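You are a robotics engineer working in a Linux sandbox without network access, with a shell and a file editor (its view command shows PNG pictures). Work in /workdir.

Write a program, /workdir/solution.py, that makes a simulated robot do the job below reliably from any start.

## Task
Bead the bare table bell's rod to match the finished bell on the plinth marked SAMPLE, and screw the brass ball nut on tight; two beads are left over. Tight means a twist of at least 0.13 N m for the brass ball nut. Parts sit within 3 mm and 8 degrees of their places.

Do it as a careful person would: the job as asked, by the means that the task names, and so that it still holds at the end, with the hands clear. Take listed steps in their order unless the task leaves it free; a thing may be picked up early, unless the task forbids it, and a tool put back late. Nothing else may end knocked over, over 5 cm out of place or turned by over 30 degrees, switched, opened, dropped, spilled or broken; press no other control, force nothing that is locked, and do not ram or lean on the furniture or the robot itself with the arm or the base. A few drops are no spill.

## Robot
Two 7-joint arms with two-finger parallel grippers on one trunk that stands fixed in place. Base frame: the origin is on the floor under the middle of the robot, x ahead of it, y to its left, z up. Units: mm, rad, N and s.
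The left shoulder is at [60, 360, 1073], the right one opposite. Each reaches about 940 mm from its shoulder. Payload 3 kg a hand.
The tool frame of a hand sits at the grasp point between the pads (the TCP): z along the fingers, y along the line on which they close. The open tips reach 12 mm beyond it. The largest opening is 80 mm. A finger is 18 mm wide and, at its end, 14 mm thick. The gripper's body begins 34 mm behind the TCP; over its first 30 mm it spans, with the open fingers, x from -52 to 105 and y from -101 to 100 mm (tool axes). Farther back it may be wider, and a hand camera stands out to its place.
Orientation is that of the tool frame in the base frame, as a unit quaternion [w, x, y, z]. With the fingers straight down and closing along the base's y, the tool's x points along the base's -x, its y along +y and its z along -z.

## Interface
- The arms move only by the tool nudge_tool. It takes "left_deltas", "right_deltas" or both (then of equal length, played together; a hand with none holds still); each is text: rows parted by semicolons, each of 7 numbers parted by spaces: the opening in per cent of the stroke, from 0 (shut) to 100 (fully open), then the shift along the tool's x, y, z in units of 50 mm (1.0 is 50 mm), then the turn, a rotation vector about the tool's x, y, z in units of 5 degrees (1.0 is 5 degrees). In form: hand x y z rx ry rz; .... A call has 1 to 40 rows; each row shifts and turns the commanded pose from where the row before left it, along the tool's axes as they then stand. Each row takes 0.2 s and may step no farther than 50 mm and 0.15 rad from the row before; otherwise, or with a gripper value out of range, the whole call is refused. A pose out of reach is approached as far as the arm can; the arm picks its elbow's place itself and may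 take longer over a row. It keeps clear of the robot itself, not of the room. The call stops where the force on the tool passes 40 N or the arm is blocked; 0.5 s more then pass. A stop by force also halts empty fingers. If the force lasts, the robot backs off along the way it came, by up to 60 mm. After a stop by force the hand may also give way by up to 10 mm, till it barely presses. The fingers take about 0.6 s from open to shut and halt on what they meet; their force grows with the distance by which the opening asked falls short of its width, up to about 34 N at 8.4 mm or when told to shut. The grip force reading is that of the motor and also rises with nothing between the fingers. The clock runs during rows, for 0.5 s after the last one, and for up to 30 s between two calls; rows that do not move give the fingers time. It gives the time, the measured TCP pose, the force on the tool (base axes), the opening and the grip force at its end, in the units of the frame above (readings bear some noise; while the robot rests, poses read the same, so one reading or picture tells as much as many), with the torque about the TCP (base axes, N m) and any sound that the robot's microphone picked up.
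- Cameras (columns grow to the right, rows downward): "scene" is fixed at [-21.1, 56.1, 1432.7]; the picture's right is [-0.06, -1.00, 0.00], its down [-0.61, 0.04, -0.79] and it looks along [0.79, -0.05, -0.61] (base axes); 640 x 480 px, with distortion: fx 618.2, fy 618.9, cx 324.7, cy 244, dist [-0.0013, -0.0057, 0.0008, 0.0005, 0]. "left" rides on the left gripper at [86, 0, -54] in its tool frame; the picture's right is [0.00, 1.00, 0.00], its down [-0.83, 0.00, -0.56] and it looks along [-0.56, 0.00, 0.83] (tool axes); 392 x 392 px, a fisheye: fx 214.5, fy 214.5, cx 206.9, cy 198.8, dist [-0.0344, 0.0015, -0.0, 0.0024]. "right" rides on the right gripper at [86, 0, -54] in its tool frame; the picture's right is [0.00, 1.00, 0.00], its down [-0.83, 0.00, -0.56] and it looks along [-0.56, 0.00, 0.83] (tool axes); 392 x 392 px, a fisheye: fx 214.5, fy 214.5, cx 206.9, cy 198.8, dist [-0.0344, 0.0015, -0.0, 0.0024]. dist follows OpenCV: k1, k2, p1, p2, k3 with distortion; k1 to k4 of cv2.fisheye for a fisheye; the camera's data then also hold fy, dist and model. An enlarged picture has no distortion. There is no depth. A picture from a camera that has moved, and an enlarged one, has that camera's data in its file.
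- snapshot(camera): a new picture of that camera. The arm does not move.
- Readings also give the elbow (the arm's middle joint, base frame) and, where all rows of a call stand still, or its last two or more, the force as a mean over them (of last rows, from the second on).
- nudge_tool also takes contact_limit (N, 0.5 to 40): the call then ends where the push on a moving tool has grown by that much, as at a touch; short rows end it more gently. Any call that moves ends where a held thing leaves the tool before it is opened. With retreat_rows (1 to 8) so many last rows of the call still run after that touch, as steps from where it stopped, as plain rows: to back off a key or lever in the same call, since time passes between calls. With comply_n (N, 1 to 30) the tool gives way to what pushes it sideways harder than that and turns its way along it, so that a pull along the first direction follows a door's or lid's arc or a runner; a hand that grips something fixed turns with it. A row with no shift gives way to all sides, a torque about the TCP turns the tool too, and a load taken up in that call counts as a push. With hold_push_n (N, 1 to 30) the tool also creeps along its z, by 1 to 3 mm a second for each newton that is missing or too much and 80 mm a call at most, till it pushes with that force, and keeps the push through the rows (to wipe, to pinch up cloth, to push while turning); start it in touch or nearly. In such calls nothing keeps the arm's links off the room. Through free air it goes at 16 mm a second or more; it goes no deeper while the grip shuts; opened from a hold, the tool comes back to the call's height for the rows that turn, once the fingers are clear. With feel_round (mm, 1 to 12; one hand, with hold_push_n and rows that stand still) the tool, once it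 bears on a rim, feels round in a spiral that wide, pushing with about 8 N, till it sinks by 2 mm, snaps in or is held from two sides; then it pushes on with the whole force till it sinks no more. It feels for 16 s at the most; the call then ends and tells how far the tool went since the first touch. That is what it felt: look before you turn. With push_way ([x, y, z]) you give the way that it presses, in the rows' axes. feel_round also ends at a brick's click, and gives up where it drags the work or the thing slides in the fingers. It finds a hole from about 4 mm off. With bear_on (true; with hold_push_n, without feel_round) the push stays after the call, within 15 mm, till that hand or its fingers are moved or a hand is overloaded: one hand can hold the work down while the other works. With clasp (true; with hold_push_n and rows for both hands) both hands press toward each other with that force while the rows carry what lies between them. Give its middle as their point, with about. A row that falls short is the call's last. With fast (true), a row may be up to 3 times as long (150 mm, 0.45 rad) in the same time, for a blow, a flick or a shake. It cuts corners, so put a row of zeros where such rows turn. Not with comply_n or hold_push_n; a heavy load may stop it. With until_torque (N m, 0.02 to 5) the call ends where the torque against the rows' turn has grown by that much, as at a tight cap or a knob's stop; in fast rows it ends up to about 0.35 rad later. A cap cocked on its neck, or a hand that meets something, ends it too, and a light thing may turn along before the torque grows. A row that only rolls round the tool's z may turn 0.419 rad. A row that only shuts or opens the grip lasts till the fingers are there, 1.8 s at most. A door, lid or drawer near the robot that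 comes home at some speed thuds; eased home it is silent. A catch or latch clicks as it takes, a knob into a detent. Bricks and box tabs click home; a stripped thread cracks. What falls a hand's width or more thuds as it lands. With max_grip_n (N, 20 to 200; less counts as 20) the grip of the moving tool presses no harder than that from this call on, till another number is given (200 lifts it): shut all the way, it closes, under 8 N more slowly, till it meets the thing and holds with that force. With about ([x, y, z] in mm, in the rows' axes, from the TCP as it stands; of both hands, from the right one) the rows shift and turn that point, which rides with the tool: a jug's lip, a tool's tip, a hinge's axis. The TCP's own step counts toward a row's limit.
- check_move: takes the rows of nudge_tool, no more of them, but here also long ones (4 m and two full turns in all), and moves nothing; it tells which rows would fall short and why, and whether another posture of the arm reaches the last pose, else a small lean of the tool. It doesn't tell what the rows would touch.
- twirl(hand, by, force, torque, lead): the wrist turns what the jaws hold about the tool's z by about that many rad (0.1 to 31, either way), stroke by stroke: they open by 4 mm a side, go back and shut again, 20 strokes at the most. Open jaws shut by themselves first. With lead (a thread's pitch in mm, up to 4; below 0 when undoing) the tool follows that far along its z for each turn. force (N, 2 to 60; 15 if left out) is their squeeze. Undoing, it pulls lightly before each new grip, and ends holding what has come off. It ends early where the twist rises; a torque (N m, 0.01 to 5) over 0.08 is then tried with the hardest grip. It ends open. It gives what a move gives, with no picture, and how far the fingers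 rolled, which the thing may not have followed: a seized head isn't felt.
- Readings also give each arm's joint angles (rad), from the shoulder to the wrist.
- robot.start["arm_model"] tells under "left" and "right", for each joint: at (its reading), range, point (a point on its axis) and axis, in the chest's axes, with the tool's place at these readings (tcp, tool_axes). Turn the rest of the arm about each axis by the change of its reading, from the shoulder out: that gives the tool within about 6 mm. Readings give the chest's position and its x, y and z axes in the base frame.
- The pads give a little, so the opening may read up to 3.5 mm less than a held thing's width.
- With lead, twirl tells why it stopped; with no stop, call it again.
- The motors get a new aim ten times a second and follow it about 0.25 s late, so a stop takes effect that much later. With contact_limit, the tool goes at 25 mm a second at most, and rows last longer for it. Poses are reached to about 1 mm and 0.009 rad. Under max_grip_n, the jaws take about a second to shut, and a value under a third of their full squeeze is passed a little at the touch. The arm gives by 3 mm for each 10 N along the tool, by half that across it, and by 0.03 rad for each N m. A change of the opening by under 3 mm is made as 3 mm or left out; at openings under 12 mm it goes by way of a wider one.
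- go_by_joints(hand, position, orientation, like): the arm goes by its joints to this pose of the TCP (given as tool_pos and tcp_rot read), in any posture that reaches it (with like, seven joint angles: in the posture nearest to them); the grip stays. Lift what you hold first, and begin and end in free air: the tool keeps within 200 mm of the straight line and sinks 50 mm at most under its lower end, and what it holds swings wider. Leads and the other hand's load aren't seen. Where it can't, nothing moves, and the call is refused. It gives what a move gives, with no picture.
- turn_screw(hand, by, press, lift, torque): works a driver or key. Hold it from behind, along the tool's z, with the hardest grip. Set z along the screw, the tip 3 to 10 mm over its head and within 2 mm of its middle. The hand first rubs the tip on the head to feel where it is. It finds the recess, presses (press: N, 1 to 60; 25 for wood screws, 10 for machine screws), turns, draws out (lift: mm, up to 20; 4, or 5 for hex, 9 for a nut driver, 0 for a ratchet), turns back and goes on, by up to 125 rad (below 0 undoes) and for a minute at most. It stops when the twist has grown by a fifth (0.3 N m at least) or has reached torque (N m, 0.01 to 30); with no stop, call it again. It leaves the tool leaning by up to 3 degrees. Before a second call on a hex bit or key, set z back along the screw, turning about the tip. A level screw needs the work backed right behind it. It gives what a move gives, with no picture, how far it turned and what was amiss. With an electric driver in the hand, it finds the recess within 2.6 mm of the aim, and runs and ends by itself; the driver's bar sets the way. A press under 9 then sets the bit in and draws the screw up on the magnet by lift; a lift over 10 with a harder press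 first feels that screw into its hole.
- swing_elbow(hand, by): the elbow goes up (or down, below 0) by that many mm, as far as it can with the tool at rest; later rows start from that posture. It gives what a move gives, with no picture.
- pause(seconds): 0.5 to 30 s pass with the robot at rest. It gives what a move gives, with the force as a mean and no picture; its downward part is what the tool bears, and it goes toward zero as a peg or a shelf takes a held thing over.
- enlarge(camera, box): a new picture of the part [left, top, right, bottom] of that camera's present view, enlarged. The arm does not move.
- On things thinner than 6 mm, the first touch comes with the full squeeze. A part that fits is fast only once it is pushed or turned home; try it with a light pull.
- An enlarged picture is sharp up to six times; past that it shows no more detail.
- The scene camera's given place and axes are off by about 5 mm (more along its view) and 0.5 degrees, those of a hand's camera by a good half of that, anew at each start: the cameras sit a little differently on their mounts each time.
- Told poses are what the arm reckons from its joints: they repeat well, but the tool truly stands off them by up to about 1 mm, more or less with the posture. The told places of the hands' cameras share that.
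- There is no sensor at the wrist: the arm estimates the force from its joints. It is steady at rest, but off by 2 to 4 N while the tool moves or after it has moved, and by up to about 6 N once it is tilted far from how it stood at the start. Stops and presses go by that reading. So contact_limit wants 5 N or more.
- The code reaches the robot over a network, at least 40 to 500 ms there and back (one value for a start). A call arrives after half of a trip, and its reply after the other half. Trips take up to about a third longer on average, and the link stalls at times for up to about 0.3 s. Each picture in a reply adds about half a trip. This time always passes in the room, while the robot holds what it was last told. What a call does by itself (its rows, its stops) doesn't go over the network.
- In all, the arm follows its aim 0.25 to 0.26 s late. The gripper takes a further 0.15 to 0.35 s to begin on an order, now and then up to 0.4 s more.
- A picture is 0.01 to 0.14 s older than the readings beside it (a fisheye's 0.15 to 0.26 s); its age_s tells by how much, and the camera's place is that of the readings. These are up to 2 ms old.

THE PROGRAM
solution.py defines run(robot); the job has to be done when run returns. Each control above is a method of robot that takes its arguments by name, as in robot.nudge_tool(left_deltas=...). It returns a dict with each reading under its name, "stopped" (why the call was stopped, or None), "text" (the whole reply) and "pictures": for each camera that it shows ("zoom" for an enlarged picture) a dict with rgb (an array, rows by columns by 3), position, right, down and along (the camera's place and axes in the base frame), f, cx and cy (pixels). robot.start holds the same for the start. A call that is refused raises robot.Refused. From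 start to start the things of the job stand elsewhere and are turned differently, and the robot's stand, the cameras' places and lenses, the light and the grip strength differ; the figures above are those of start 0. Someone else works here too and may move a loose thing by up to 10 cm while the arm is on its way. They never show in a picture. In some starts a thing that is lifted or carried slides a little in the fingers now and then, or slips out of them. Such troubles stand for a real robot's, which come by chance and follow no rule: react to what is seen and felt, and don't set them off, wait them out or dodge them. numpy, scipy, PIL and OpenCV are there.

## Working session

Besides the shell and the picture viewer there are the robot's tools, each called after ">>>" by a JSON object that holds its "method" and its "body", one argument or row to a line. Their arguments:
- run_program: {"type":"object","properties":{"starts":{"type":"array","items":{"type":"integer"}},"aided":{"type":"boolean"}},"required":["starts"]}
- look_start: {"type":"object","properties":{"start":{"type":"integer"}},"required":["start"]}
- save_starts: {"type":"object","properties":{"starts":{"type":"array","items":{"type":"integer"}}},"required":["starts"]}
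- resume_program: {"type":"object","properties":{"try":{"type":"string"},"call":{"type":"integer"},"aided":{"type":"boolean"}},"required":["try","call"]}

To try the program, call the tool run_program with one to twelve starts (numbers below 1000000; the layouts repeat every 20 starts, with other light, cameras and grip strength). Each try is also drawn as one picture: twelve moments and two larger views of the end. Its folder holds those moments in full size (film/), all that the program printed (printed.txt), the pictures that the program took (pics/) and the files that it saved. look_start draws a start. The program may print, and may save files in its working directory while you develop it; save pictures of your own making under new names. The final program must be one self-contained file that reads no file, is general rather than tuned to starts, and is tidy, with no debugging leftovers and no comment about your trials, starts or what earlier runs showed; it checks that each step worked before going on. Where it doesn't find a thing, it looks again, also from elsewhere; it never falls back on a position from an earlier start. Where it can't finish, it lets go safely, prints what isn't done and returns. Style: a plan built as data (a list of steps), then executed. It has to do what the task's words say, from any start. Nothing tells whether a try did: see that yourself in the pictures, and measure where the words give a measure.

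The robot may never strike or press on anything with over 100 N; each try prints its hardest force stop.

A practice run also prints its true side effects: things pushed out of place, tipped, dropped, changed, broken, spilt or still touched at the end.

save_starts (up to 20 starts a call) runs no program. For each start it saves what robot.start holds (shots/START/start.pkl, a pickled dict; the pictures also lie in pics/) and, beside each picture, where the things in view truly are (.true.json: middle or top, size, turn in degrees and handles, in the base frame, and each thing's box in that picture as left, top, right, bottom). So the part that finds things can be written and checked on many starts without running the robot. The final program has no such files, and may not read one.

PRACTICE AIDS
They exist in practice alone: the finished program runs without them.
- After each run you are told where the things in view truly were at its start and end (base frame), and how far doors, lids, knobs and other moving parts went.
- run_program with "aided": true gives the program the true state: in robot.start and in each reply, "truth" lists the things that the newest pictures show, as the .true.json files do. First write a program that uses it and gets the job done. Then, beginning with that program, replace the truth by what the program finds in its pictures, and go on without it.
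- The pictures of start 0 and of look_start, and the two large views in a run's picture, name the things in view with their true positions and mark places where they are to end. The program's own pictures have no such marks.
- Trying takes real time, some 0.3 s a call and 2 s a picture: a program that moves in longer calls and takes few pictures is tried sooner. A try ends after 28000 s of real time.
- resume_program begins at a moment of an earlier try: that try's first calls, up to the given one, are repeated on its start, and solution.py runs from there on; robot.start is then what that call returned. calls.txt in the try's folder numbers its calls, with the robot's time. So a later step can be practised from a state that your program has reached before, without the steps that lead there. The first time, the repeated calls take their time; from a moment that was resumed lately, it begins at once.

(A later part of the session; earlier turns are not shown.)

View /workdir/v/m0.png

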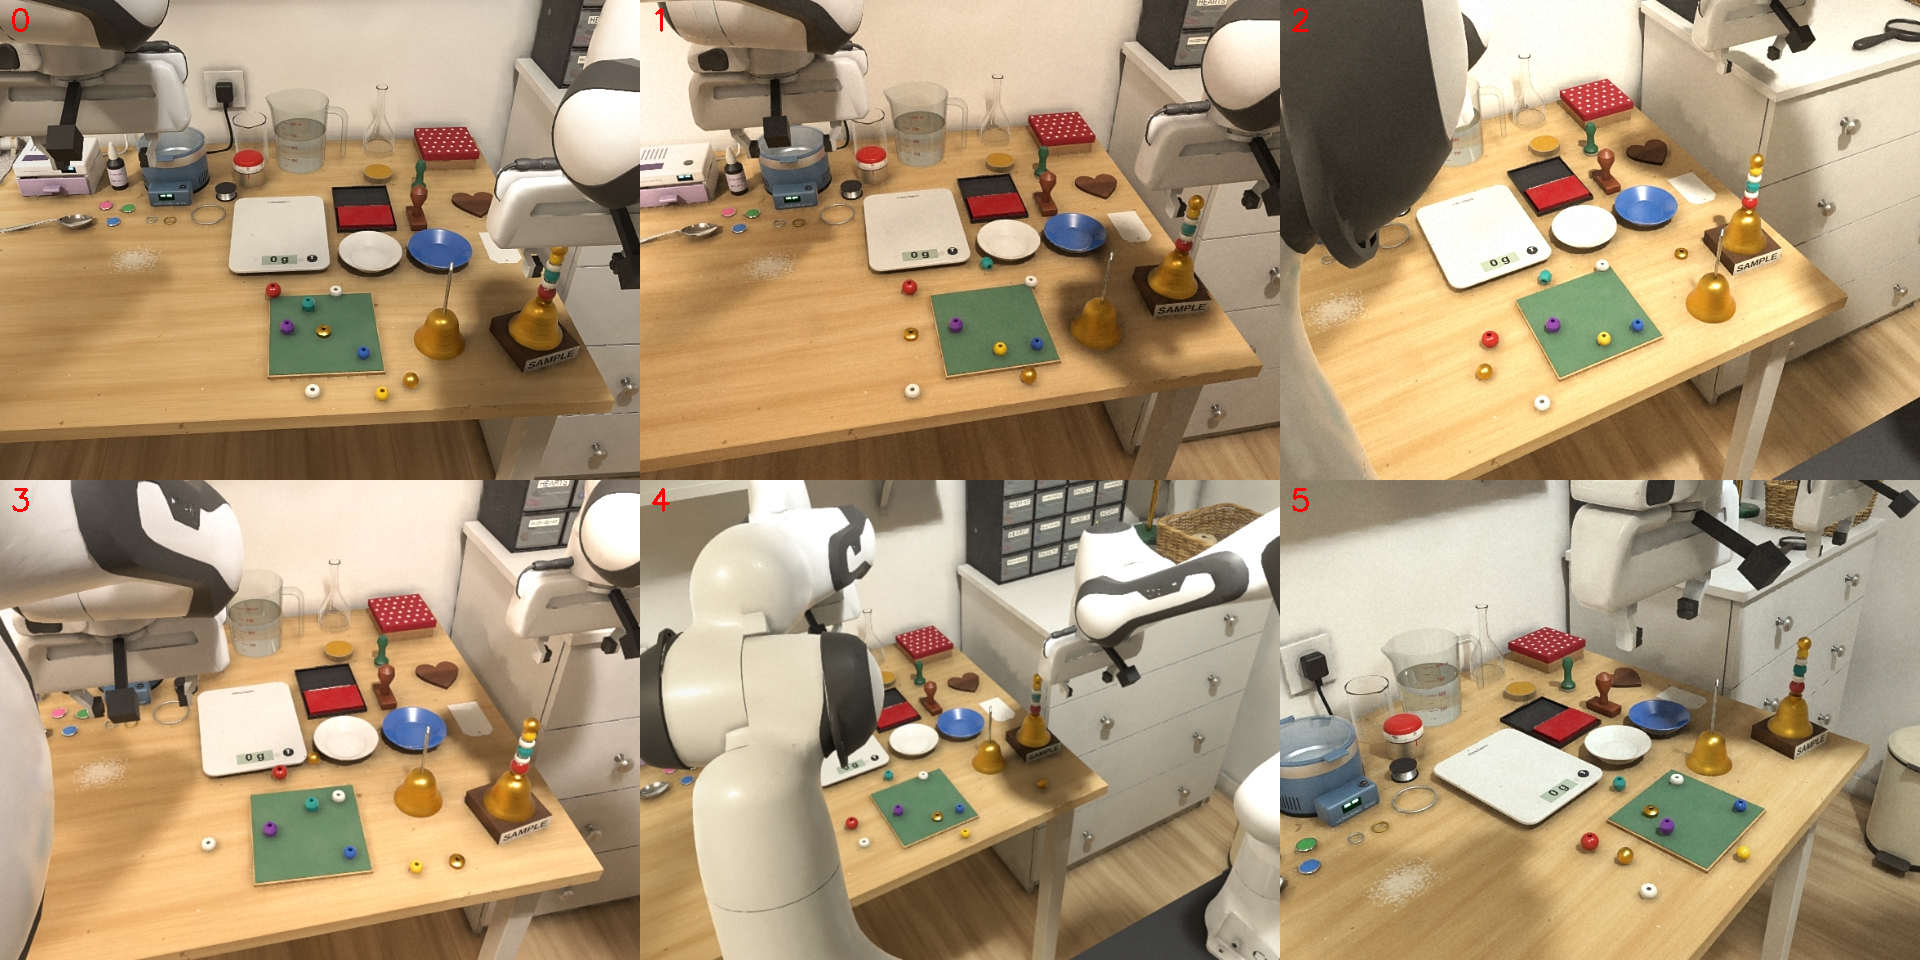

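View /workdir/v/m6.png

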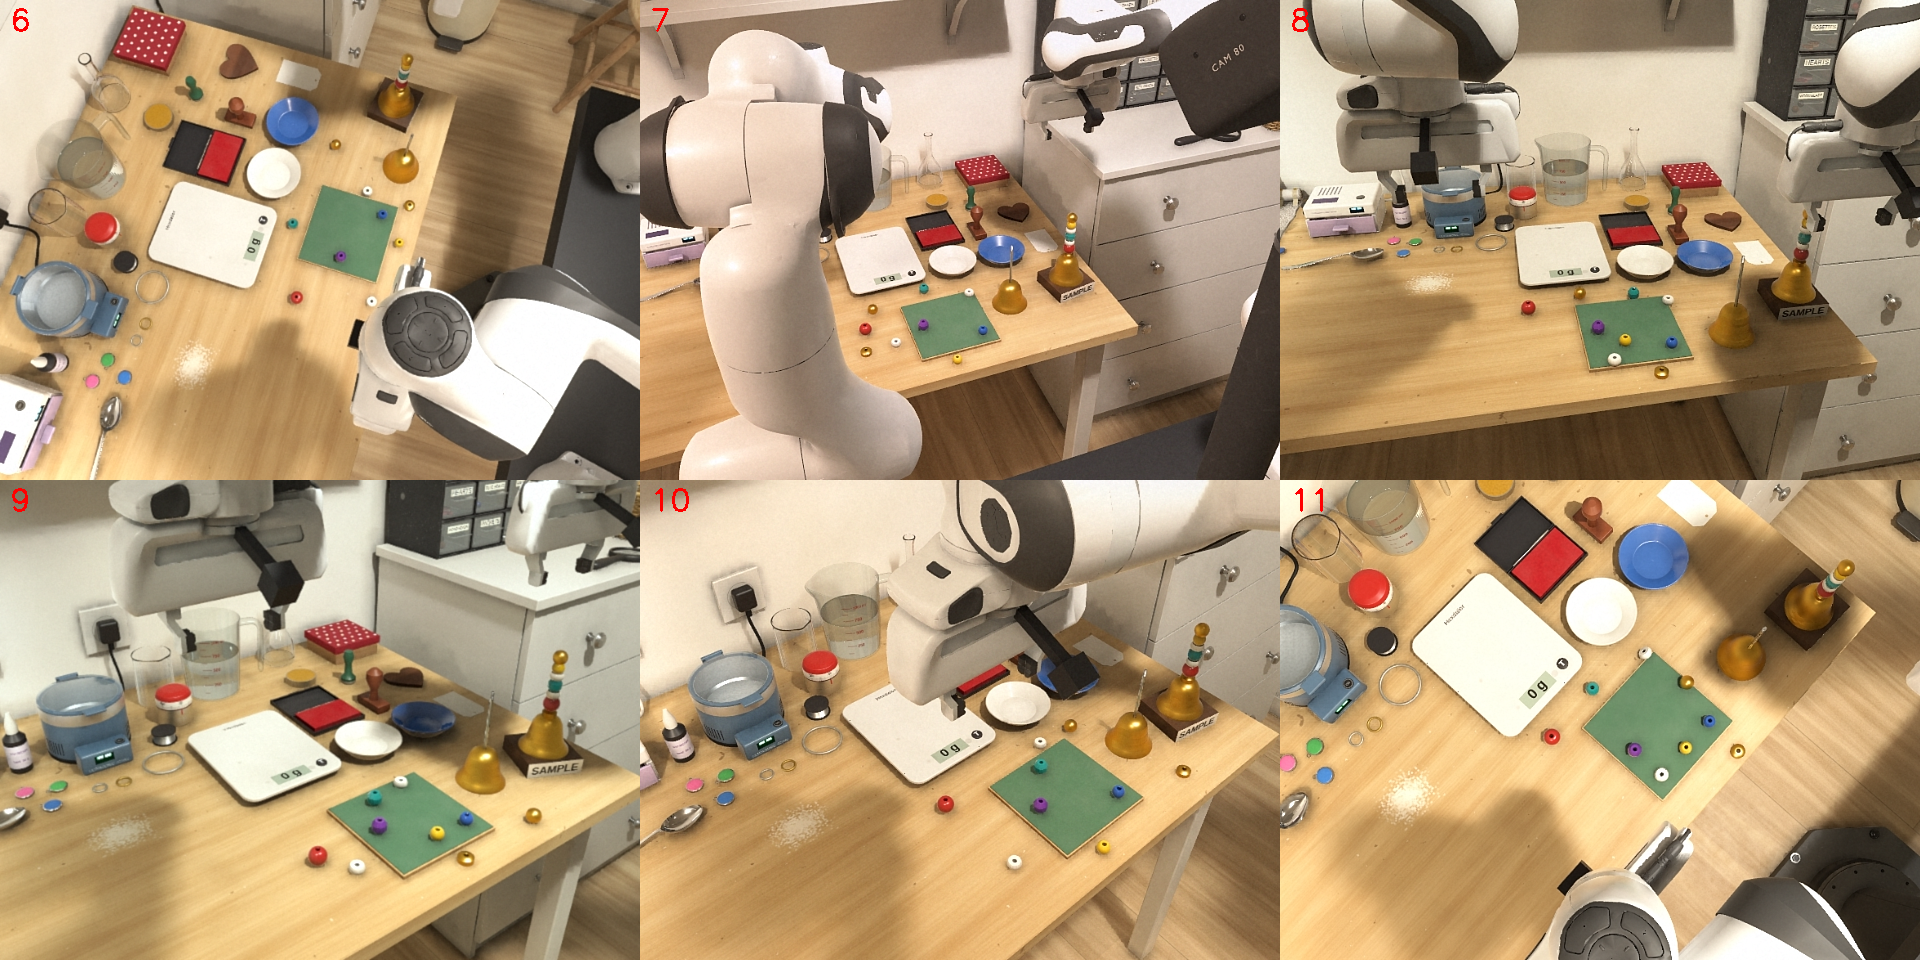

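View /workdir/v/m12.png

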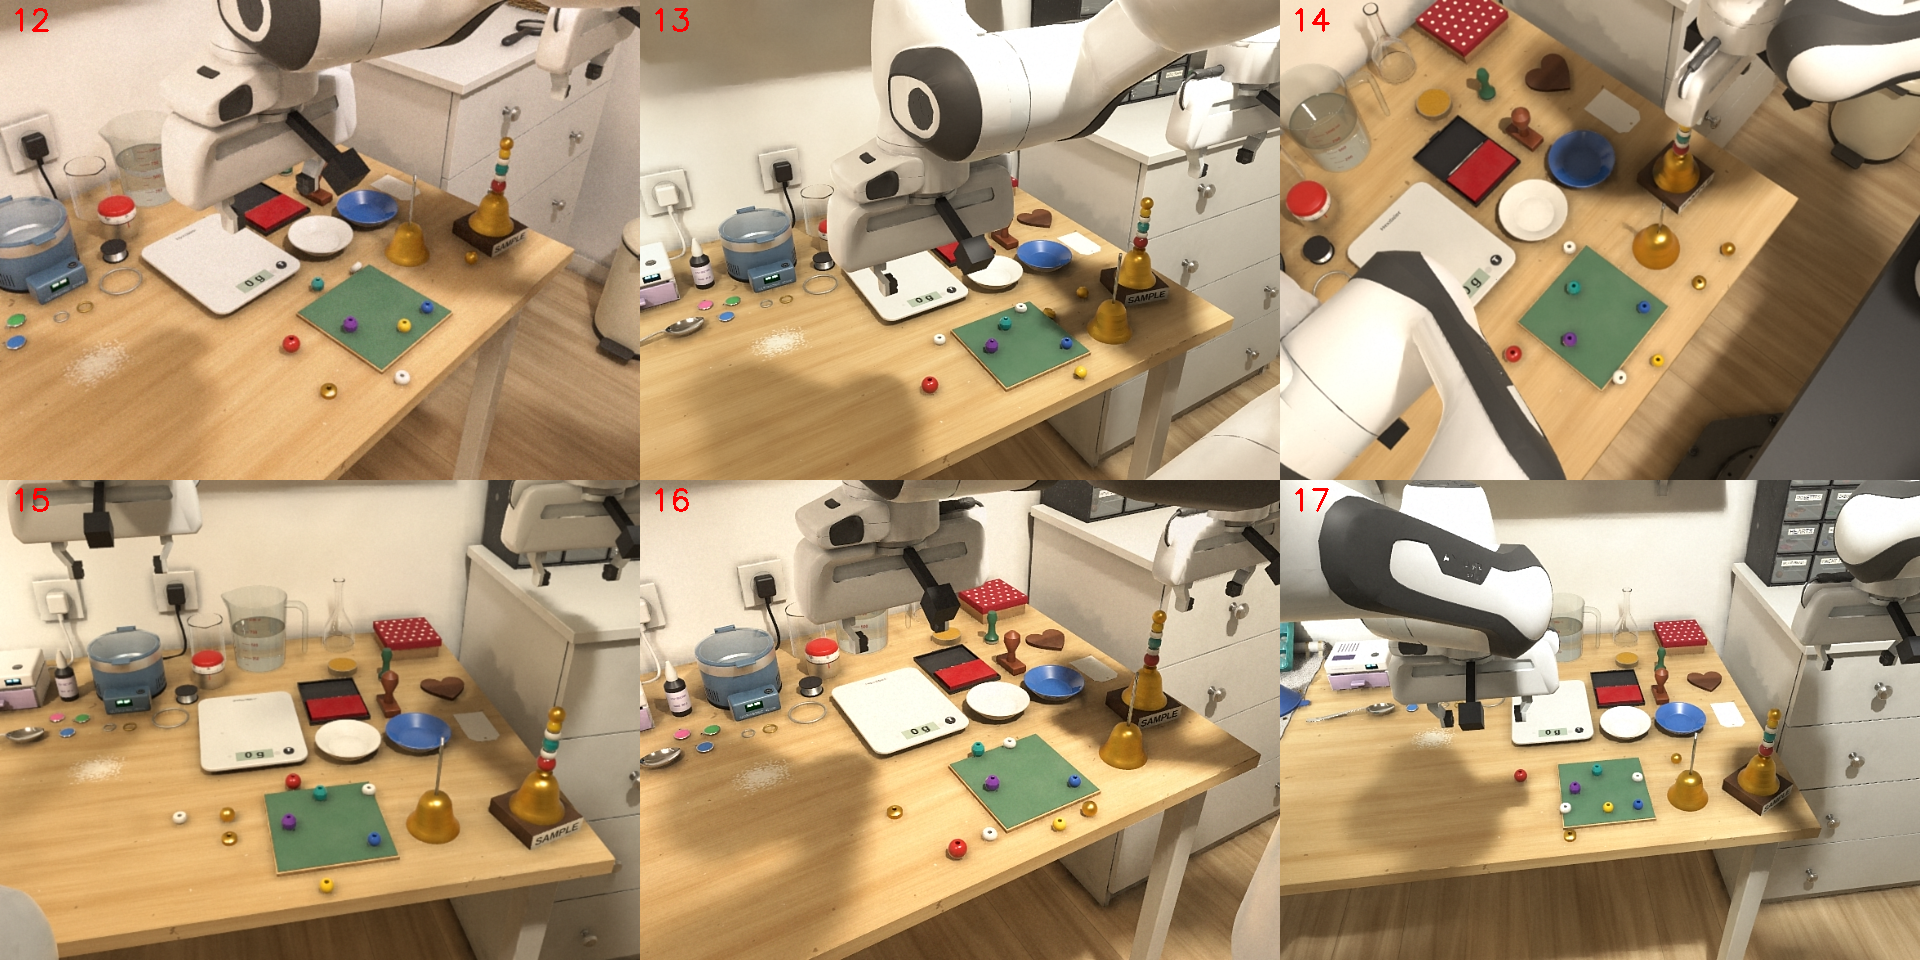

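```bash
cd /workdir; cat > base.py <<'E'
import numpy as np, cv2, pickle
from scipy.spatial.transform import Rotation as Rot
def qR(q): return Rot.from_quat([q[1],q[2],q[3],q[0]]).as_matrix()
def Rq(R):
    q=Rot.from_matrix(R).as_quat(); return [q[3],q[0],q[1],q[2]]
DOWN=np.diag([-1.,1,-1])
def ori(yaw=0,tilt=0):
    return Rot.from_euler('z',yaw,degrees=True).as_matrix()@DOWN@Rot.from_euler('y',tilt,degrees=True).as_matrix()
def pose(r,h): return np.array(r[h+'_tool_pos'],float),qR(r[h+'_tcp_rot'])
def rows(p0,R0,p1,R1,g,step=40,astep=0.13,extra=0):
    rv=Rot.from_matrix(R0.T@R1).as_rotvec()
    n=int(max(1,np.ceil(np.linalg.norm(p1-p0)/step),np.ceil(np.linalg.norm(rv)/astep)))
    out=[];R=R0
    for i in range(n):
        d=R.T@(p1-p0)/n
        out.append([g,*(d/50),*(np.degrees(rv/n)/5)])
        R=R@Rot.from_rotvec(rv/n).as_matrix()
    out+=[[g,0,0,0,0,0,0]]*extra
    return out
def txt(rs): return '; '.join(' '.join('%.5f'%v for v in r) for r in rs)
def project(c,P):
    P=np.atleast_2d(P)-c['position']
    X=np.stack([P@c['right'],P@c['down'],P@c['along']],1)
    if c.get('model')=='fisheye':
        r=np.hypot(X[:,0],X[:,1]);th=np.arctan2(r,X[:,2]);k=c['dist']
        d=th*(1+k[0]*th**2+k[1]*th**4+k[2]*th**6+k[3]*th**8)
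        u=X[:,:2]*(d/np.maximum(r,1e-9))[:,None]
    else: u=X[:,:2]/X[:,2:]
    return u*[c['f'],c.get('fy',c['f'])]+[c['cx'],c['cy']]
class Bot:
    def __init__(s,robot): s.rb=robot; s.r=robot.start; s.n=0; s.g={'left':100,'right':100}; s.log=[]
    def go(s,h,p,R,g=None,extra=1,step=40,**k):
        if g is not None: s.g[h]=g
        p0,R0=pose(s.r,h)
        rs=rows(p0,R0,np.array(p,float),R,s.g[h],step=step,extra=extra)
        s.r=s.rb.nudge_tool(**{h+'_deltas':txt(rs)},**k)
        p1,R1=pose(s.r,h)
        print('go',h,np.round(p,1),'err',np.round(p1-p,1),np.round(np.degrees(Rot.from_matrix(R1@R.T).as_rotvec()),2),s.r['stopped'],'F',s.r[h+'_force'],'w',s.r[h+'_width'],'t',s.r['t'],list(s.r['pictures']))
        return s.r
    def zoom(s,cam,c,P,half,name):
        u=project(c,P)[0]
        z=s.rb.enlarge(camera=cam,box=[int(u[0]-half),int(u[1]-half),int(u[0]+half),int(u[1]+half)])
        p=z['pictures']['zoom']
        pickle.dump((p,{k:v for k,v in s.r.items() if k!='pictures'}),open(name+'.pkl','wb'))
        cv2.imwrite(name+'.png',p['rgb'][...,::-1])
        return z
E
cat base.py > solution.py; cat >> solution.py <<'E'
def run(robot):
    b=Bot(robot)
    T=robot.start['truth']
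    print(type(T), T if not isinstance(T,list) else T[0])
    tr={t['name']:np.array(t['centre']) for t in (T if isinstance(T,list) else T['things'])}
    S=tr['finished sample bell'];B=tr['bare table bell']
    z=b.zoom('scene',robot.start['pictures']['scene'],S,60,'s_sample')
    print(z['text']); print({k:(v if k!='rgb' else v.shape) for k,v in z['pictures']['zoom'].items()})
    r=b.go('right',[S[0]-60,S[1],1010],ori(0,0))
    print(r['text'])
    c=robot.snapshot(camera='right')['pictures']['right']
    z=b.zoom('right',c,S+[0,0,20],70,'r_sample')
    print({k:(v if k!='rgb' else v.shape) for k,v in z['pictures']['zoom'].items()})
    r=b.go('right',[B[0],B[1],935],ori(0,0),g=30)
    c=robot.snapshot(camera='right')['pictures']['right']
    b.zoom('right',c,[B[0],B[1],905],33,'r_tip')
    b.zoom('right',c,[B[0],B[1],840],70,'r_bell')
    c=robot.snapshot(camera='scene')['pictures']['scene']
    b.zoom('scene',c,[B[0],B[1],1000],160,'s_hand')
    r=b.go('left',[B[0]-20,B[1]+200,900],ori(-90,-50))
    c=robot.snapshot(camera='left')['pictures']['left']
    b.zoom('left',c,[B[0],B[1],835],70,'l_bell')
    b.zoom('left',c,[B[0],B[1],1000],120,'l_hand')
    b.go('left',[500,300,1000],ori(0,0))
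    for n in ['brass ball nut','brass collar','teal faceted bead','large red bead','white disc bead','small yellow bead']:
        P=tr[n]
        b.go('right',[*pose(b.r,'right')[0][:2],960],ori(0,0))
        b.go('right',[P[0],P[1],960],ori(0,0))
        b.go('right',[P[0],P[1],P[2]+45],ori(90 if 'nut' in n else 0,0),g=50) if 'nut' not in n else None
        c=robot.snapshot(camera='right')['pictures']['right']
        b.zoom('right',c,P,33,'r_'+n.split()[1]+n.split()[0])
E
```

```text
(no output)
```

>>> {"method": "run_program", "body": {
  "starts": [1],
  "aided": true
}}

```text
start 1: the program crashed; ended at 5 s after 10 calls; force stops 0; side effects: none; picture: runs/003_start1/film.png
truly, at the start (base frame, mm): bare table bell middle [545.0, -209.0, 835.0], turned -2.0 degrees; brass collar middle [582.0, 65.0, 765.0], turned -33.0 degrees; large red bead middle [676.0, 56.0, 771.0], turned -41.0 degrees; white disc bead middle [478.0, 75.0, 765.0], turned 37.0 degrees; teal faceted bead middle [712.0, -78.0, 770.0], turned -78.0 degrees; white disc bead middle [653.0, -137.0, 773.0], turned -34.0 degrees; small yellow bead middle [521.0, -55.0, 775.0], turned -90.0 degrees; brass ball nut middle [474.0, -85.0, 770.0], turned 40.0 degrees; finished sample bell middle [598.0, -351.0, 868.0], turned -93.0 degrees; sample plinth middle [598.0, -351.0, 773.0], turned -93.0 degrees; small blue bead middle [521.0, -109.0, 775.0], turned -90.0 degrees; purple faceted bead middle [575.0, -1.0, 778.0], turned -90.0 degrees; kitchen scale tare button middle [744.0, -25.0, 779.0], slid to -0.0 (shut 0.0, open 2.0); kitchen scale middle [830.0, 30.0, 769.0], turned -90.0 degrees; green bead board middle [575.0, -55.0, 764.0], turned -90.0 degrees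; brass ring middle [895.0, 235.0, 762.0], turned -90.0 degrees
truly, at the end (base frame, mm): bare table bell middle [545.0, -209.0, 835.0], turned -2.0 degrees; brass collar middle [582.0, 65.0, 765.0], turned -33.0 degrees; large red bead middle [676.0, 56.0, 771.0], turned -41.0 degrees; white disc bead middle [478.0, 75.0, 765.0], turned 37.0 degrees; teal faceted bead middle [712.0, -78.0, 770.0], turned -78.0 degrees; white disc bead middle [653.0, -137.0, 773.0], turned -34.0 degrees; small yellow bead middle [521.0, -55.0, 775.0], turned -90.0 degrees; brass ball nut middle [474.0, -85.0, 770.0], turned 40.0 degrees; finished sample bell middle [598.0, -351.0, 868.0], turned -93.0 degrees; small blue bead middle [521.0, -109.0, 775.0], turned -90.0 degrees; sample plinth middle [598.0, -351.0, 773.0], turned -93.0 degrees; green bead board middle [575.0, -55.0, 764.0], turned -90.0 degrees; purple faceted bead middle [575.0, -1.0, 778.0], turned -90.0 degrees; trinket dish middle [755.0, -245.0, 772.0], turned -90.0 degrees; trinket dish middle [755.0, -125.0, 772.0], turned -90.0 degrees; kitchen scale tare button middle [744.0, -25.0, 779.0], slid to -0.0 (shut 0.0, open 2.0)
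truly, parts that move: kitchen scale tare button slides from 0 (shut) to 2 (open) mm: -0 at the start, -0 to -0 on the way, -0 at the end
<class 'list'> {'name': 'bare table bell', 'centre': [545.0, -209.0, 835.0], 'size': [76.0, 76.0, 151.0], 'yaw': -2.0, 'tilt': 0, 'foot_top_z': [760.0, 911.0]}
4.00 times; it has an f, cx and cy of its own
{'position': array([ -35.2,  110.5, 1420.8]), 'right': array([-0.1906, -0.9817,  0.    ]), 'down': array([-0.6071,  0.1179, -0.7859]), 'along': array([ 0.7714, -0.1498, -0.6184]), 'f': 2404.8, 'cx': -566.0, 'cy': 252.1, 'age_s': 0.066, 'rgb': (480, 640, 3)}
go right [ 538. -351. 1010.] err [ 0.5 -0.5 -0.3] [ 0.    0.   -0.11] None F [0.1, 0.5, 0.1] w 79.9 t 1.6 []
t: 1.6
left_tool_pos: [660.6, 192.7, 1048.2]
left_tcp_rot: [-0.001, 0.0, 1.0, 0.0]
left_force: [-0.1, -0.6, 1.9]
left_wrist_torque: [0.04, 0.0, 0.09]
left_width: 79.9
left_finger_force: 0.0
left_joint angles: [0.18, 0.248, 0.101, 1.805, -0.026, 1.093, 0.29]
left_elbow: [213.0, 323.7, 1359.0]
right_tool_pos: [538.5, -351.5, 1009.7]
right_tcp_rot: [0.0, 0.001, 1.0, 0.0]
right_force: [0.1, 0.5, 0.1]
right_wrist_torque: [-0.15, -0.07, -0.01]
right_width: 79.9
right_finger_force: 0.1
right_joint angles: [0.021, -0.127, -0.002, 2.386, 0.0, 0.883, 0.019]
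right_elbow: [101.9, -359.1, 1396.9]
right joints allow a turn about the tool's z of: [2.094, -3.665]
chest position: [0.2, -0.0, 1073.1]
chest axes: [[1.0, 0.0, 0.0], [0.0, 1.0, 0.0], [0.0, 0.0, 1.0]]
{'position': array([ 452.6, -350.8, 1063.6]), 'right': array([2.2e-03, 1.0e+00, 1.0e-04]), 'down': array([ 0.8264, -0.0019,  0.5631]), 'along': array([ 0.5631, -0.0012, -0.8264]), 'f': 537.5, 'cx': 195.4, 'cy': 138.5, 'age_s': 0.227, 'rgb': (392, 392, 3)}
go right [ 545. -209.  935.] err [-0.9  1.2  0. ] [0.   0.   0.23] None F [-0.5, 0.7, 1.5] w 23.9 t 3.8 []
Traceback (most recent call last):
  File "solution.py", line 65, in run
    b.zoom('scene',c,[B[0],B[1],1000],160,'s_hand')
    ~~~~~~^^^^^^^^^^^^^^^^^^^^^^^^^^^^^^^^^^^^^^^^^
  File "solution.py", line 42, in zoom
    z=s.rb.enlarge(camera=cam,box=[int(u[0]-half),int(u[1]-half),int(u[0]+half),int(u[1]+half)])
Refused: 646 is not a number from 0 to 640
```

>>> {"method": "run_program", "body": {
  "starts": [1],
  "aided": true
}}

```text
start 1: the program ran to its end; ended at 46 s after 44 calls; force stops 0; side effects: none; picture: runs/004_start1/film.png
truly, at the start (base frame, mm): bare table bell middle [545.0, -209.0, 835.0], turned -2.0 degrees; brass collar middle [582.0, 65.0, 765.0], turned -33.0 degrees; large red bead middle [676.0, 56.0, 771.0], turned -41.0 degrees; white disc bead middle [478.0, 75.0, 765.0], turned 37.0 degrees; teal faceted bead middle [712.0, -78.0, 770.0], turned -78.0 degrees; white disc bead middle [653.0, -137.0, 773.0], turned -34.0 degrees; small yellow bead middle [521.0, -55.0, 775.0], turned -90.0 degrees; brass ball nut middle [474.0, -85.0, 770.0], turned 40.0 degrees; finished sample bell middle [598.0, -351.0, 868.0], turned -93.0 degrees; sample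 plinth middle [598.0, -351.0, 773.0], turned -93.0 degrees; small blue bead middle [521.0, -109.0, 775.0], turned -90.0 degrees; purple faceted bead middle [575.0, -1.0, 778.0], turned -90.0 degrees; kitchen scale tare button middle [744.0, -25.0, 779.0], slid to -0.0 (shut 0.0, open 2.0); kitchen scale middle [830.0, 30.0, 769.0], turned -90.0 degrees; green bead board middle [575.0, -55.0, 764.0], turned -90.0 degrees; brass ring middle [895.0, 235.0, 762.0], turned -90.0 degrees
truly, at the end (base frame, mm): bare table bell middle [545.0, -209.0, 835.0], turned -2.0 degrees; brass collar middle [582.0, 65.0, 765.0], turned -33.0 degrees; large red bead middle [676.0, 56.0, 771.0], turned -41.0 degrees; white disc bead middle [478.0, 75.0, 765.0], turned 37.0 degrees; teal faceted bead middle [712.0, -78.0, 770.0], turned -78.0 degrees; white disc bead middle [653.0, -137.0, 773.0], turned -34.0 degrees; small yellow bead middle [521.0, -55.0, 775.0], turned -90.0 degrees; brass ball nut middle [474.0, -85.0, 770.0], turned 40.0 degrees; small blue bead middle [521.0, -109.0, 775.0], turned -90.0 degrees; green bead board middle [575.0, -55.0, 764.0], turned -90.0 degrees; purple faceted bead middle [575.0, -1.0, 778.0], turned -90.0 degrees; kitchen scale tare button middle [744.0, -25.0, 779.0], slid to -0.0 (shut 0.0, open 2.0); trinket dish middle [755.0, -125.0, 772.0], turned -90.0 degrees; trinket dish middle [755.0, -245.0, 772.0], turned -90.0 degrees; finished sample bell middle [598.0, -351.0, 868.0], turned -93.0 degrees; sample plinth middle [598.0, -351.0, 773.0], turned -93.0 degrees
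truly, parts that move: kitchen scale tare button slides from 0 (shut) to 2 (open) mm: -0 at the start, -0 to -0 on the way, -0 at the end
 position: [0.2, -0.0, 1073.1]
chest axes: [[1.0, 0.0, 0.0], [0.0, 1.0, 0.0], [0.0, 0.0, 1.0]]
{'position': array([ 452.2, -350.1, 1063.6]), 'right': array([2.5e-03, 1.0e+00, 2.0e-04]), 'down': array([ 0.8264, -0.0021,  0.5631]), 'along': array([ 0.5631, -0.0013, -0.8264]), 'f': 536.6, 'cx': 198.5, 'cy': 135.7, 'age_s': 0.231, 'rgb': (392, 392, 3)}
go right [ 545. -209.  935.] err [-0.1 -0.5 -0.4] [ 0.    0.   -0.23] None F [0.1, 1.0, 0.7] w 23.9 t 5.3 []
go left [525.  -9. 900.] err [-0.2 -0.7 -0.1] [-0.05 -0.18 -0.  ] None F [-2.0, -1.7, -0.5] w 79.9 t 9.9 []
go left [ 500  300 1000] err [-0.3  1.   0.9] [0.23 0.34 0.23] None F [-1.7, -0.4, -0.6] w 79.9 t 14.3 []
go right [ 544.9 -209.3  960. ] err [0.  0.1 0. ] [0.   0.   0.34] None F [-0.8, 0.8, 0.3] w 23.9 t 15.3 []
go right [474. -85. 960.] err [ 0.  -0.3  0.5] [-0.11 -0.11 -0.23] None F [-0.4, 0.7, 0.0] w 23.9 t 16.9 []
go right [474.  -85.3 960. ] err [-0.2 -0.4 -0.6] [-0.11  0.    0.23] None F [0.1, 1.3, 0.5] w 23.9 t 18.3 []
go right [582.  65. 960.] err [1.  0.3 0.9] [ 0.11  0.11 -0.34] None F [-0.9, 1.5, 1.5] w 23.9 t 20.2 []
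go right [582.  65. 810.] err [-0.1  0.2  0.1] [0.23 0.   0.23] None F [0.0, 0.9, 0.7] w 40.0 t 21.9 []
go right [581.9  65.2 960. ] err [-0.3  0.3  1. ] [-0.23 -0.11  0.11] None F [-0.5, 0.5, 0.5] w 40.0 t 23.9 []
go right [712. -78. 960.] err [-0.4  1.1 -1. ] [0.11 0.   0.  ] None F [-0.2, 0.3, 0.0] w 40.0 t 26.4 []
go right [712. -78. 815.] err [ 0.3 -0.6 -0.3] [0.11 0.11 0.  ] None F [0.7, 0.6, -0.2] w 40.0 t 28.0 []
go right [712.3 -78.6 960. ] err [-0.9  0.5 -0.6] [0.11 0.11 0.  ] None F [-0.4, 1.5, 0.6] w 40.0 t 30.2 []
go right [676.  56. 960.] err [ 0.8 -0.8 -0.2] [-0.46 -0.23 -0.11] None F [0.1, 0.5, -0.2] w 40.0 t 32.5 []
go right [676.  56. 816.] err [ 0.6  0.8 -0.2] [0.23 0.23 0.  ] None F [0.4, 0.2, 0.8] w 40.0 t 34.3 []
go right [676.6  56.8 960. ] err [-0.5 -0.8  0.7] [ 0.   -0.11  0.  ] None F [-0.2, 0.9, 0.2] w 40.0 t 36.3 []
go right [ 653. -137.  960.] err [-0.3  0.7  0.2] [ 0.   -0.23  0.  ] None F [-1.7, 2.8, -1.5] w 40.0 t 38.2 []
go right [ 653. -137.  818.] err [-0.5 -0.7 -0.7] [-0.11  0.11 -0.11] None F [-1.6, 1.6, 0.3] w 40.0 t 39.9 []
go right [ 652.5 -137.7  960. ] err [0.  0.4 1. ] [0. 0. 0.] None F [-0.5, 1.2, 0.4] w 40.0 t 41.9 []
go right [521. -55. 960.] err [0.  0.2 0. ] [ 0.   -0.11  0.  ] None F [0.1, 0.9, -0.7] w 40.0 t 43.5 []
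go right [521. -55. 820.] err [-0.2 -0.6 -0.4] [-0.11  0.    0.  ] None F [-1.4, 0.6, -0.1] w 40.0 t 45.1 []
```

```bash
cd /workdir; cat > mont.py <<'E'
import sys,cv2,numpy as np,os
def mont(files,out,cols=4,size=392):
    ims=[]
    for f in files:
        im=cv2.imread(f) if isinstance(f,str) else f
        s=size/max(im.shape[:2]); im=cv2.resize(im,None,fx=s,fy=s,interpolation=cv2.INTER_AREA if s<1 else cv2.INTER_CUBIC)
        c=np.zeros((size,size,3),np.uint8); c[:im.shape[0],:im.shape[1]]=im[:size,:size]
        if isinstance(f,str): cv2.putText(c,os.path.basename(f)[:-4],(3,14),0,0.5,(0,0,255),1)
        ims.append(c)
    while len(ims)%cols: ims.append(np.zeros((size,size,3),np.uint8))
    cv2.imwrite(out,np.vstack([np.hstack(ims[i:i+cols]) for i in range(0,len(ims),cols)]))
if __name__=='__main__': mont(sys.argv[4:],sys.argv[1],int(sys.argv[2]),int(sys.argv[3]))
E
python3 mont.py v/a.png 4 440 runs/004_start1/[rsl]_*.png
```

```text
(no output)
```

View /workdir/v/a.png

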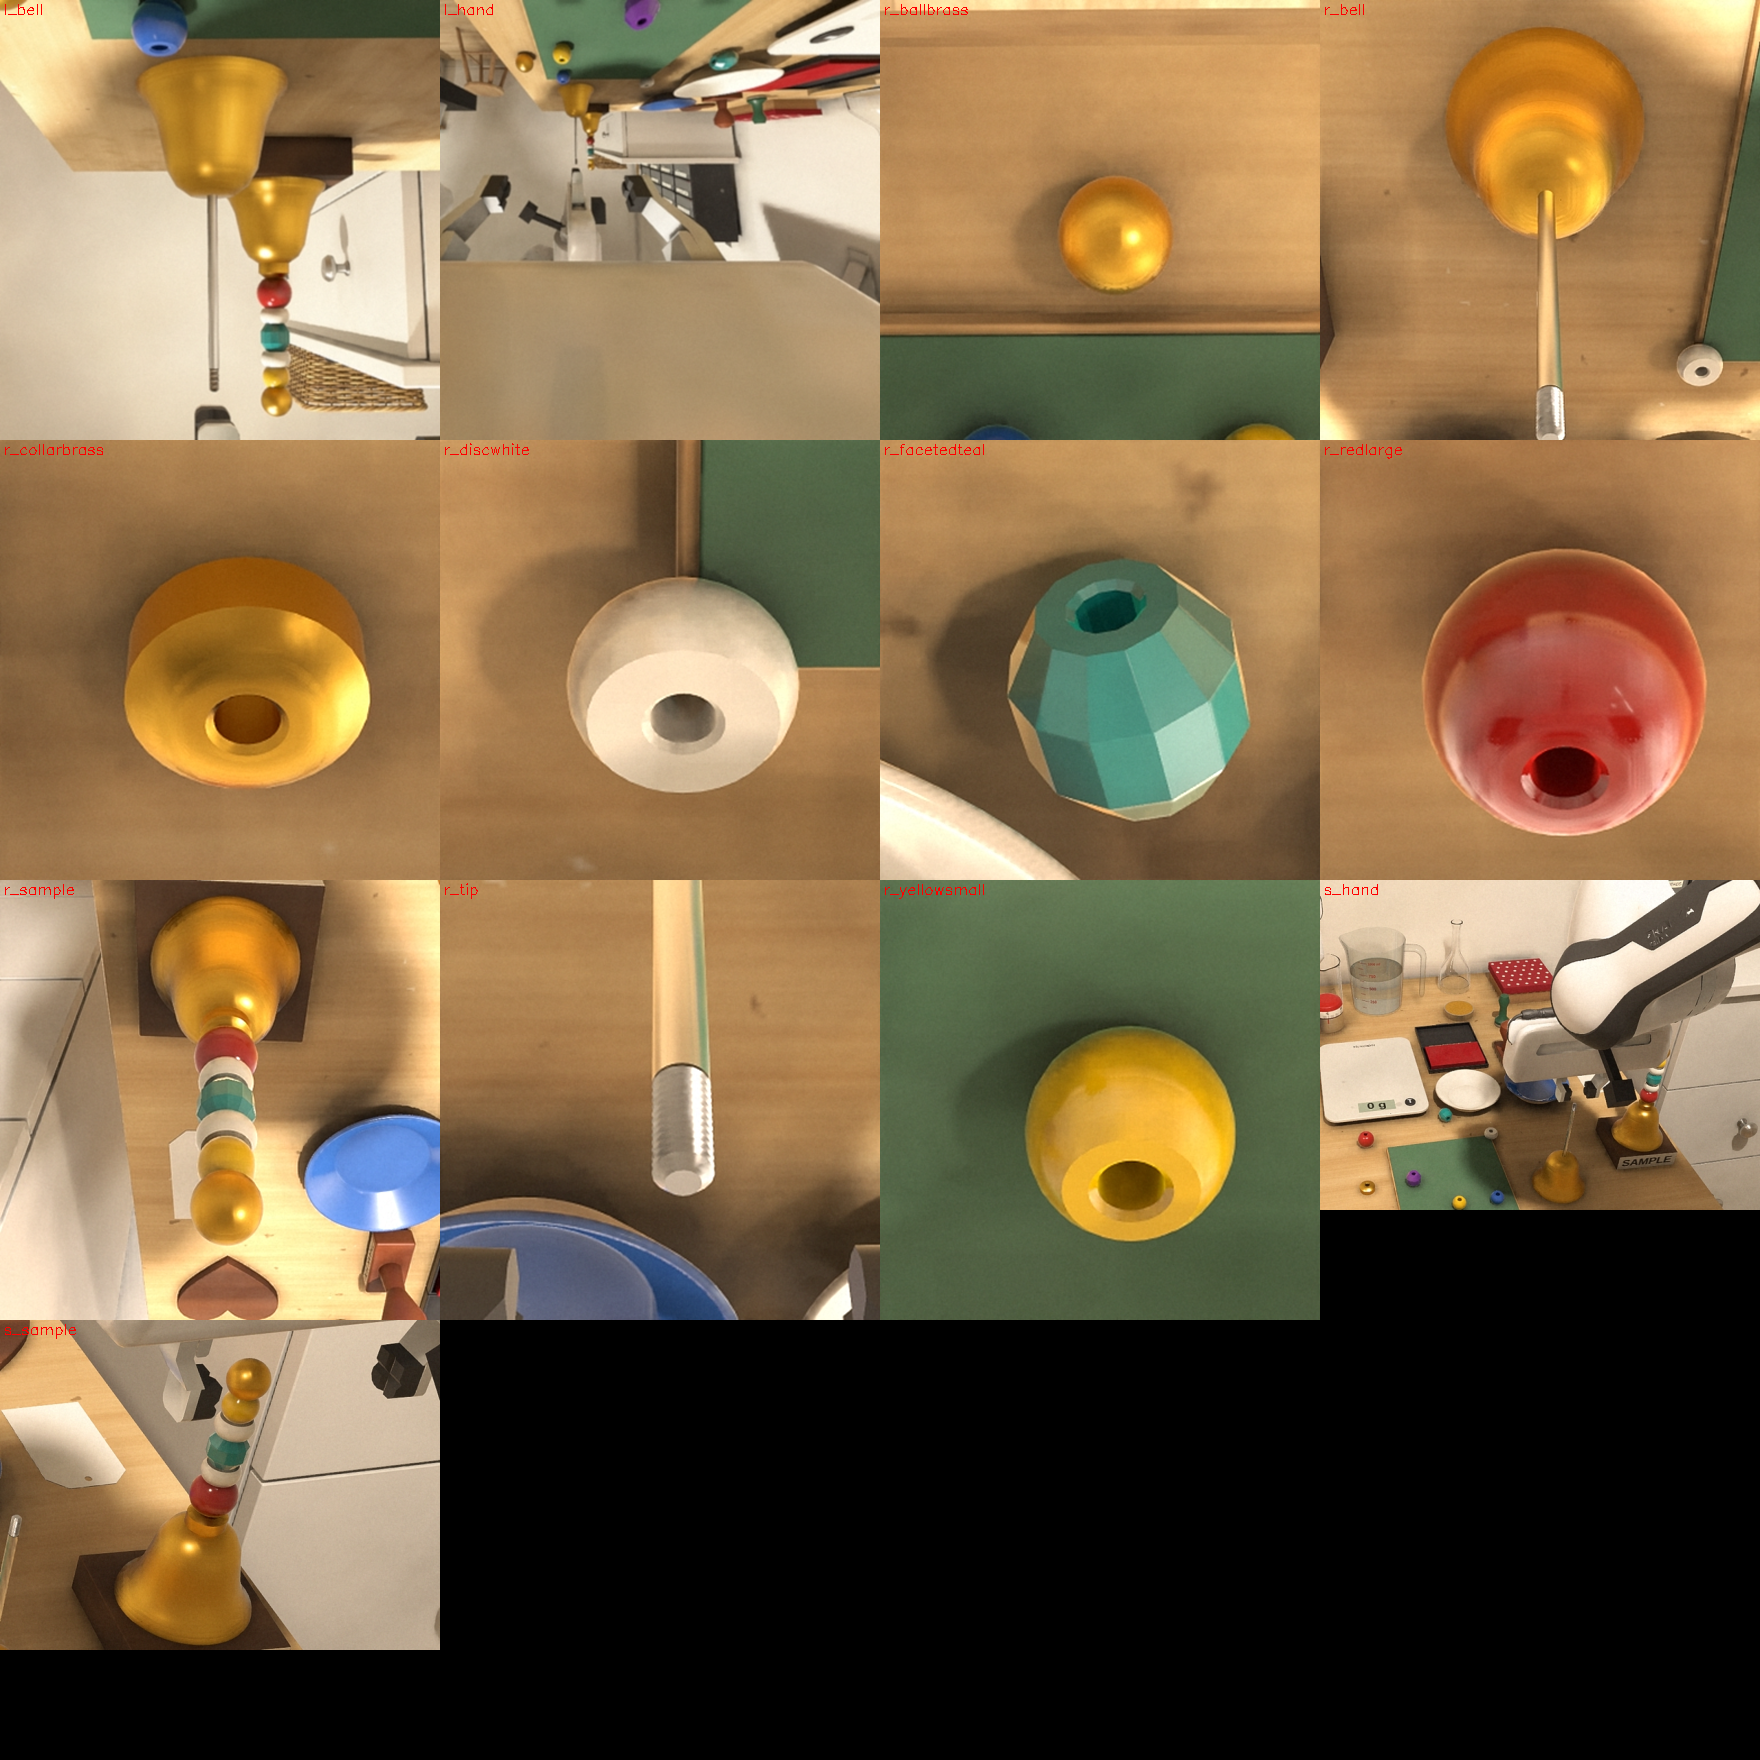

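```bash
cd /workdir; cat base.py > solution.py; cat >> solution.py <<'E'
def run(robot):
    b=Bot(robot)
    tr={t['name']:np.array(t['centre']) for t in robot.start['truth']}
    S=tr['finished sample bell'];B=tr['bare table bell']
    h='right'
    b.go(h,[B[0],B[1],1000],ori(0,0))
    def nud(s,**k):
        b.r=robot.nudge_tool(right_deltas=s,**k); p,R=pose(b.r,h)
        print(s[:40],k,p,b.r['right_tcp_rot'],b.r['right_force'],b.r['right_wrist_torque'],b.r['t'])
    for i in range(3): nud('100 0 0 0 0 0 0')
    for i in range(6): nud('100 0.004 0 0 0 0 0')
    for i in range(6): nud('100 0 0.01 0 0 0 0')
    for i in range(4): nud('100 0 -0.01 0 0 0 0')
    for i in range(4): nud('100 0 0 0.1 0 0 0')
    for i in range(4): nud('100 0 0 -0.1 0 0 0',contact_limit=6)
    for i in range(2): nud('100 0 0 0 0 0 0')
    b.r=robot.pause(seconds=1); print(pose(b.r,h)[0])
    # side views of the right hand from the left camera
    b.go('right',[520,-120,1100],ori(0,0),g=25)
    b.go('left',[480,200,1150],ori(-90,0))
    b.go('left',[480,160,1100],ori(-90,-56))
    for k,(yaw) in enumerate([0,-90,90]):
        b.go('right',[520,-120,1100],ori(yaw/2,0))
        b.go('right',[520,-120,1100],ori(yaw,0))
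        c=robot.snapshot(camera='left')['pictures']['left']
        b.zoom('left',c,[520,-120,1170],100,'l_hand%d'%k)
        b.zoom('left',c,[520,-120,1110],35,'l_fing%d'%k)
    b.go('right',[520,-120,1100],ori(0,0))
    b.go('left',[480,250,1150],ori(0,0))
    # sample from the side
    b.go('right',[S[0]-110,S[1],1050],ori(0,-30),g=100)
    b.go('right',[S[0]-110,S[1],900],ori(0,-30),g=100)
    c=robot.snapshot(camera='right')['pictures']['right']
    b.zoom('right',c,[S[0],S[1],900],70,'r_s0')
    b.go('right',[S[0]-90,S[1],850],ori(0,-25),g=100)
    c=robot.snapshot(camera='right')['pictures']['right']
    for k,z in enumerate([855,880,905,930]): b.zoom('right',c,[S[0],S[1],z],33,'r_s%d'%(k+1))
    b.go('right',[S[0]-110,S[1],1050],ori(0,-30),g=100)
E
```

```text
(no output)
```

>>> {"method": "run_program", "body": {
  "starts": [1],
  "aided": true
}}

```text
start 1: the program ran to its end; ended at 65 s after 62 calls; force stops 0; side effects: none; picture: runs/005_start1/film.png
truly, at the start (base frame, mm): bare table bell middle [545.0, -209.0, 835.0], turned -2.0 degrees; brass collar middle [582.0, 65.0, 765.0], turned -33.0 degrees; large red bead middle [676.0, 56.0, 771.0], turned -41.0 degrees; white disc bead middle [478.0, 75.0, 765.0], turned 37.0 degrees; teal faceted bead middle [712.0, -78.0, 770.0], turned -78.0 degrees; white disc bead middle [653.0, -137.0, 773.0], turned -34.0 degrees; small yellow bead middle [521.0, -55.0, 775.0], turned -90.0 degrees; brass ball nut middle [474.0, -85.0, 770.0], turned 40.0 degrees; finished sample bell middle [598.0, -351.0, 868.0], turned -93.0 degrees; sample plinth middle [598.0, -351.0, 773.0], turned -93.0 degrees; small blue bead middle [521.0, -109.0, 775.0], turned -90.0 degrees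; purple faceted bead middle [575.0, -1.0, 778.0], turned -90.0 degrees; kitchen scale tare button middle [744.0, -25.0, 779.0], slid to -0.0 (shut 0.0, open 2.0); kitchen scale middle [830.0, 30.0, 769.0], turned -90.0 degrees; green bead board middle [575.0, -55.0, 764.0], turned -90.0 degrees; brass ring middle [895.0, 235.0, 762.0], turned -90.0 degrees
truly, at the end (base frame, mm): bare table bell middle [545.0, -209.0, 835.0], turned -2.0 degrees; brass collar middle [582.0, 65.0, 765.0], turned -33.0 degrees; large red bead middle [676.0, 56.0, 771.0], turned -41.0 degrees; white disc bead middle [478.0, 75.0, 765.0], turned 37.0 degrees; teal faceted bead middle [712.0, -78.0, 770.0], turned -78.0 degrees; white disc bead middle [653.0, -137.0, 773.0], turned -34.0 degrees; small yellow bead middle [521.0, -55.0, 775.0], turned -90.0 degrees; brass ball nut middle [474.0, -85.0, 770.0], turned 40.0 degrees; finished sample bell middle [598.0, -351.0, 868.0], turned -93.0 degrees; sample plinth middle [598.0, -351.0, 773.0], turned -93.0 degrees; small blue bead middle [521.0, -109.0, 775.0], turned -90.0 degrees; trinket dish middle [755.0, -245.0, 772.0], turned -90.0 degrees; gift tag middle [780.0, -362.0, 760.0], turned 0.0 degrees; green bead board middle [575.0, -55.0, 764.0], turned -90.0 degrees; trinket dish middle [755.0, -125.0, 772.0], turned -90.0 degrees
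truly, parts that move: kitchen scale tare button slides from 0 (shut) to 2 (open) mm: -0 at the start, -0 to -0 on the way, -0 at the end
.1 0 0 0 {} [ 543.6 -207.4  979.7] [0.001, 0.001, 1.0, 0.0] [0.2, 2.0, 1.4] [-0.25, -0.02, -0.06] 20.2
100 0 0 -0.1 0 0 0 {'contact_limit': 6} [ 543.7 -207.3  984.7] [0.0, 0.001, 1.0, 0.0] [-0.2, 0.7, -0.2] [-0.12, -0.02, -0.1] 21.1
100 0 0 -0.1 0 0 0 {'contact_limit': 6} [ 543.7 -207.5  989.8] [0.001, 0.001, 1.0, 0.0] [-0.3, 1.9, 0.7] [-0.19, 0.01, -0.16] 21.9
100 0 0 -0.1 0 0 0 {'contact_limit': 6} [ 543.4 -207.4  994.8] [0.0, 0.001, 1.0, 0.0] [-0.6, 1.2, -1.8] [-0.12, -0.03, -0.16] 22.7
100 0 0 -0.1 0 0 0 {'contact_limit': 6} [ 543.6 -207.5 1000. ] [0.001, 0.001, 1.0, 0.0] [-0.4, 0.8, -0.5] [-0.14, -0.07, -0.13] 23.5
100 0 0 0 0 0 0 {} [ 543.5 -207.5  999.8] [0.0, 0.001, 1.0, 0.0] [-0.3, 0.9, -0.5] [-0.14, -0.05, -0.13] 24.3
100 0 0 0 0 0 0 {} [ 543.5 -207.5  999.9] [0.0, 0.001, 1.0, 0.0] [-0.3, 0.9, -0.4] [-0.14, -0.05, -0.13] 25.2
[ 543.5 -207.5  999.9]
go right [ 520 -120 1100] err [ 0.3 -0.5 -0.5] [ 0.11 -0.11  0.34] None F [0.3, -1.3, 0.9] w 20.0 t 28.6 []
go left [ 480  200 1150] err [-0.2  0.4 -0.4] [ 0.08  0.08 -0.  ] None F [-1.4, -2.0, -0.2] w 79.9 t 32.0 []
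go left [ 480  160 1100] err [ 0.3 -0.3  0.2] [-0.06  0.11  0.03] None F [-2.4, -0.9, -2.4] w 79.9 t 34.4 []
go right [ 520 -120 1100] err [ 0.  -0.4 -0.4] [ 0.11 -0.11 -0.23] None F [0.5, 0.4, 0.2] w 20.0 t 35.4 []
go right [ 520 -120 1100] err [0.1 0.5 0.7] [ 0.11 -0.11 -0.23] None F [-1.1, 1.0, 0.1] w 20.0 t 36.4 []
go right [ 520 -120 1100] err [-0.1  0.3  0. ] [-0.42  0.18  0.33] None F [-0.4, 2.0, 1.1] w 20.0 t 39.2 []
go right [ 520 -120 1100] err [-0.2  0.  -0.2] [ 0.24  0.08 -0.32] None F [0.7, 1.8, -0.7] w 20.0 t 41.5 []
go right [ 520 -120 1100] err [-0.2 -0.1  0.1] [-0.24  0.27  0.03] None F [0.0, 0.4, -0.2] w 20.0 t 46.7 []
go right [ 520 -120 1100] err [-0.4  0.  -0.3] [ 0.08 -0.24  0.16] None F [-1.1, 0.8, 1.3] w 20.0 t 48.9 []
go right [ 520 -120 1100] err [-0.1 -0.5 -0.2] [ 0.    0.   -0.34] None F [-0.4, 0.3, 0.7] w 20.0 t 52.9 []
go left [ 480  250 1150] err [-0.7  0.1  0.4] [ 0.23 -0.34  0.11] None F [-2.0, -1.3, -0.6] w 79.9 t 56.5 []
go right [ 488. -351. 1050.] err [-0.4  0.2 -0.2] [ 0.16 -0.02  0.28] None F [1.1, 0.2, 1.4] w 79.9 t 58.5 []
go right [ 488. -351.  900.] err [ 0.8 -0.4 -0.9] [ 0.03 -0.27 -0.11] None F [0.0, 0.6, 1.8] w 79.9 t 60.1 []
go right [ 508. -351.  850.] err [-0.4  0.   0.3] [-0.06  0.29 -0.25] None F [-0.2, 0.1, 1.7] w 79.9 t 61.7 []
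go right [ 488. -351. 1050.] err [-0.5  0.6  0.8] [ 0.14  0.2  -0.08] None F [0.2, -0.1, 0.2] w 79.9 t 64.7 []
```

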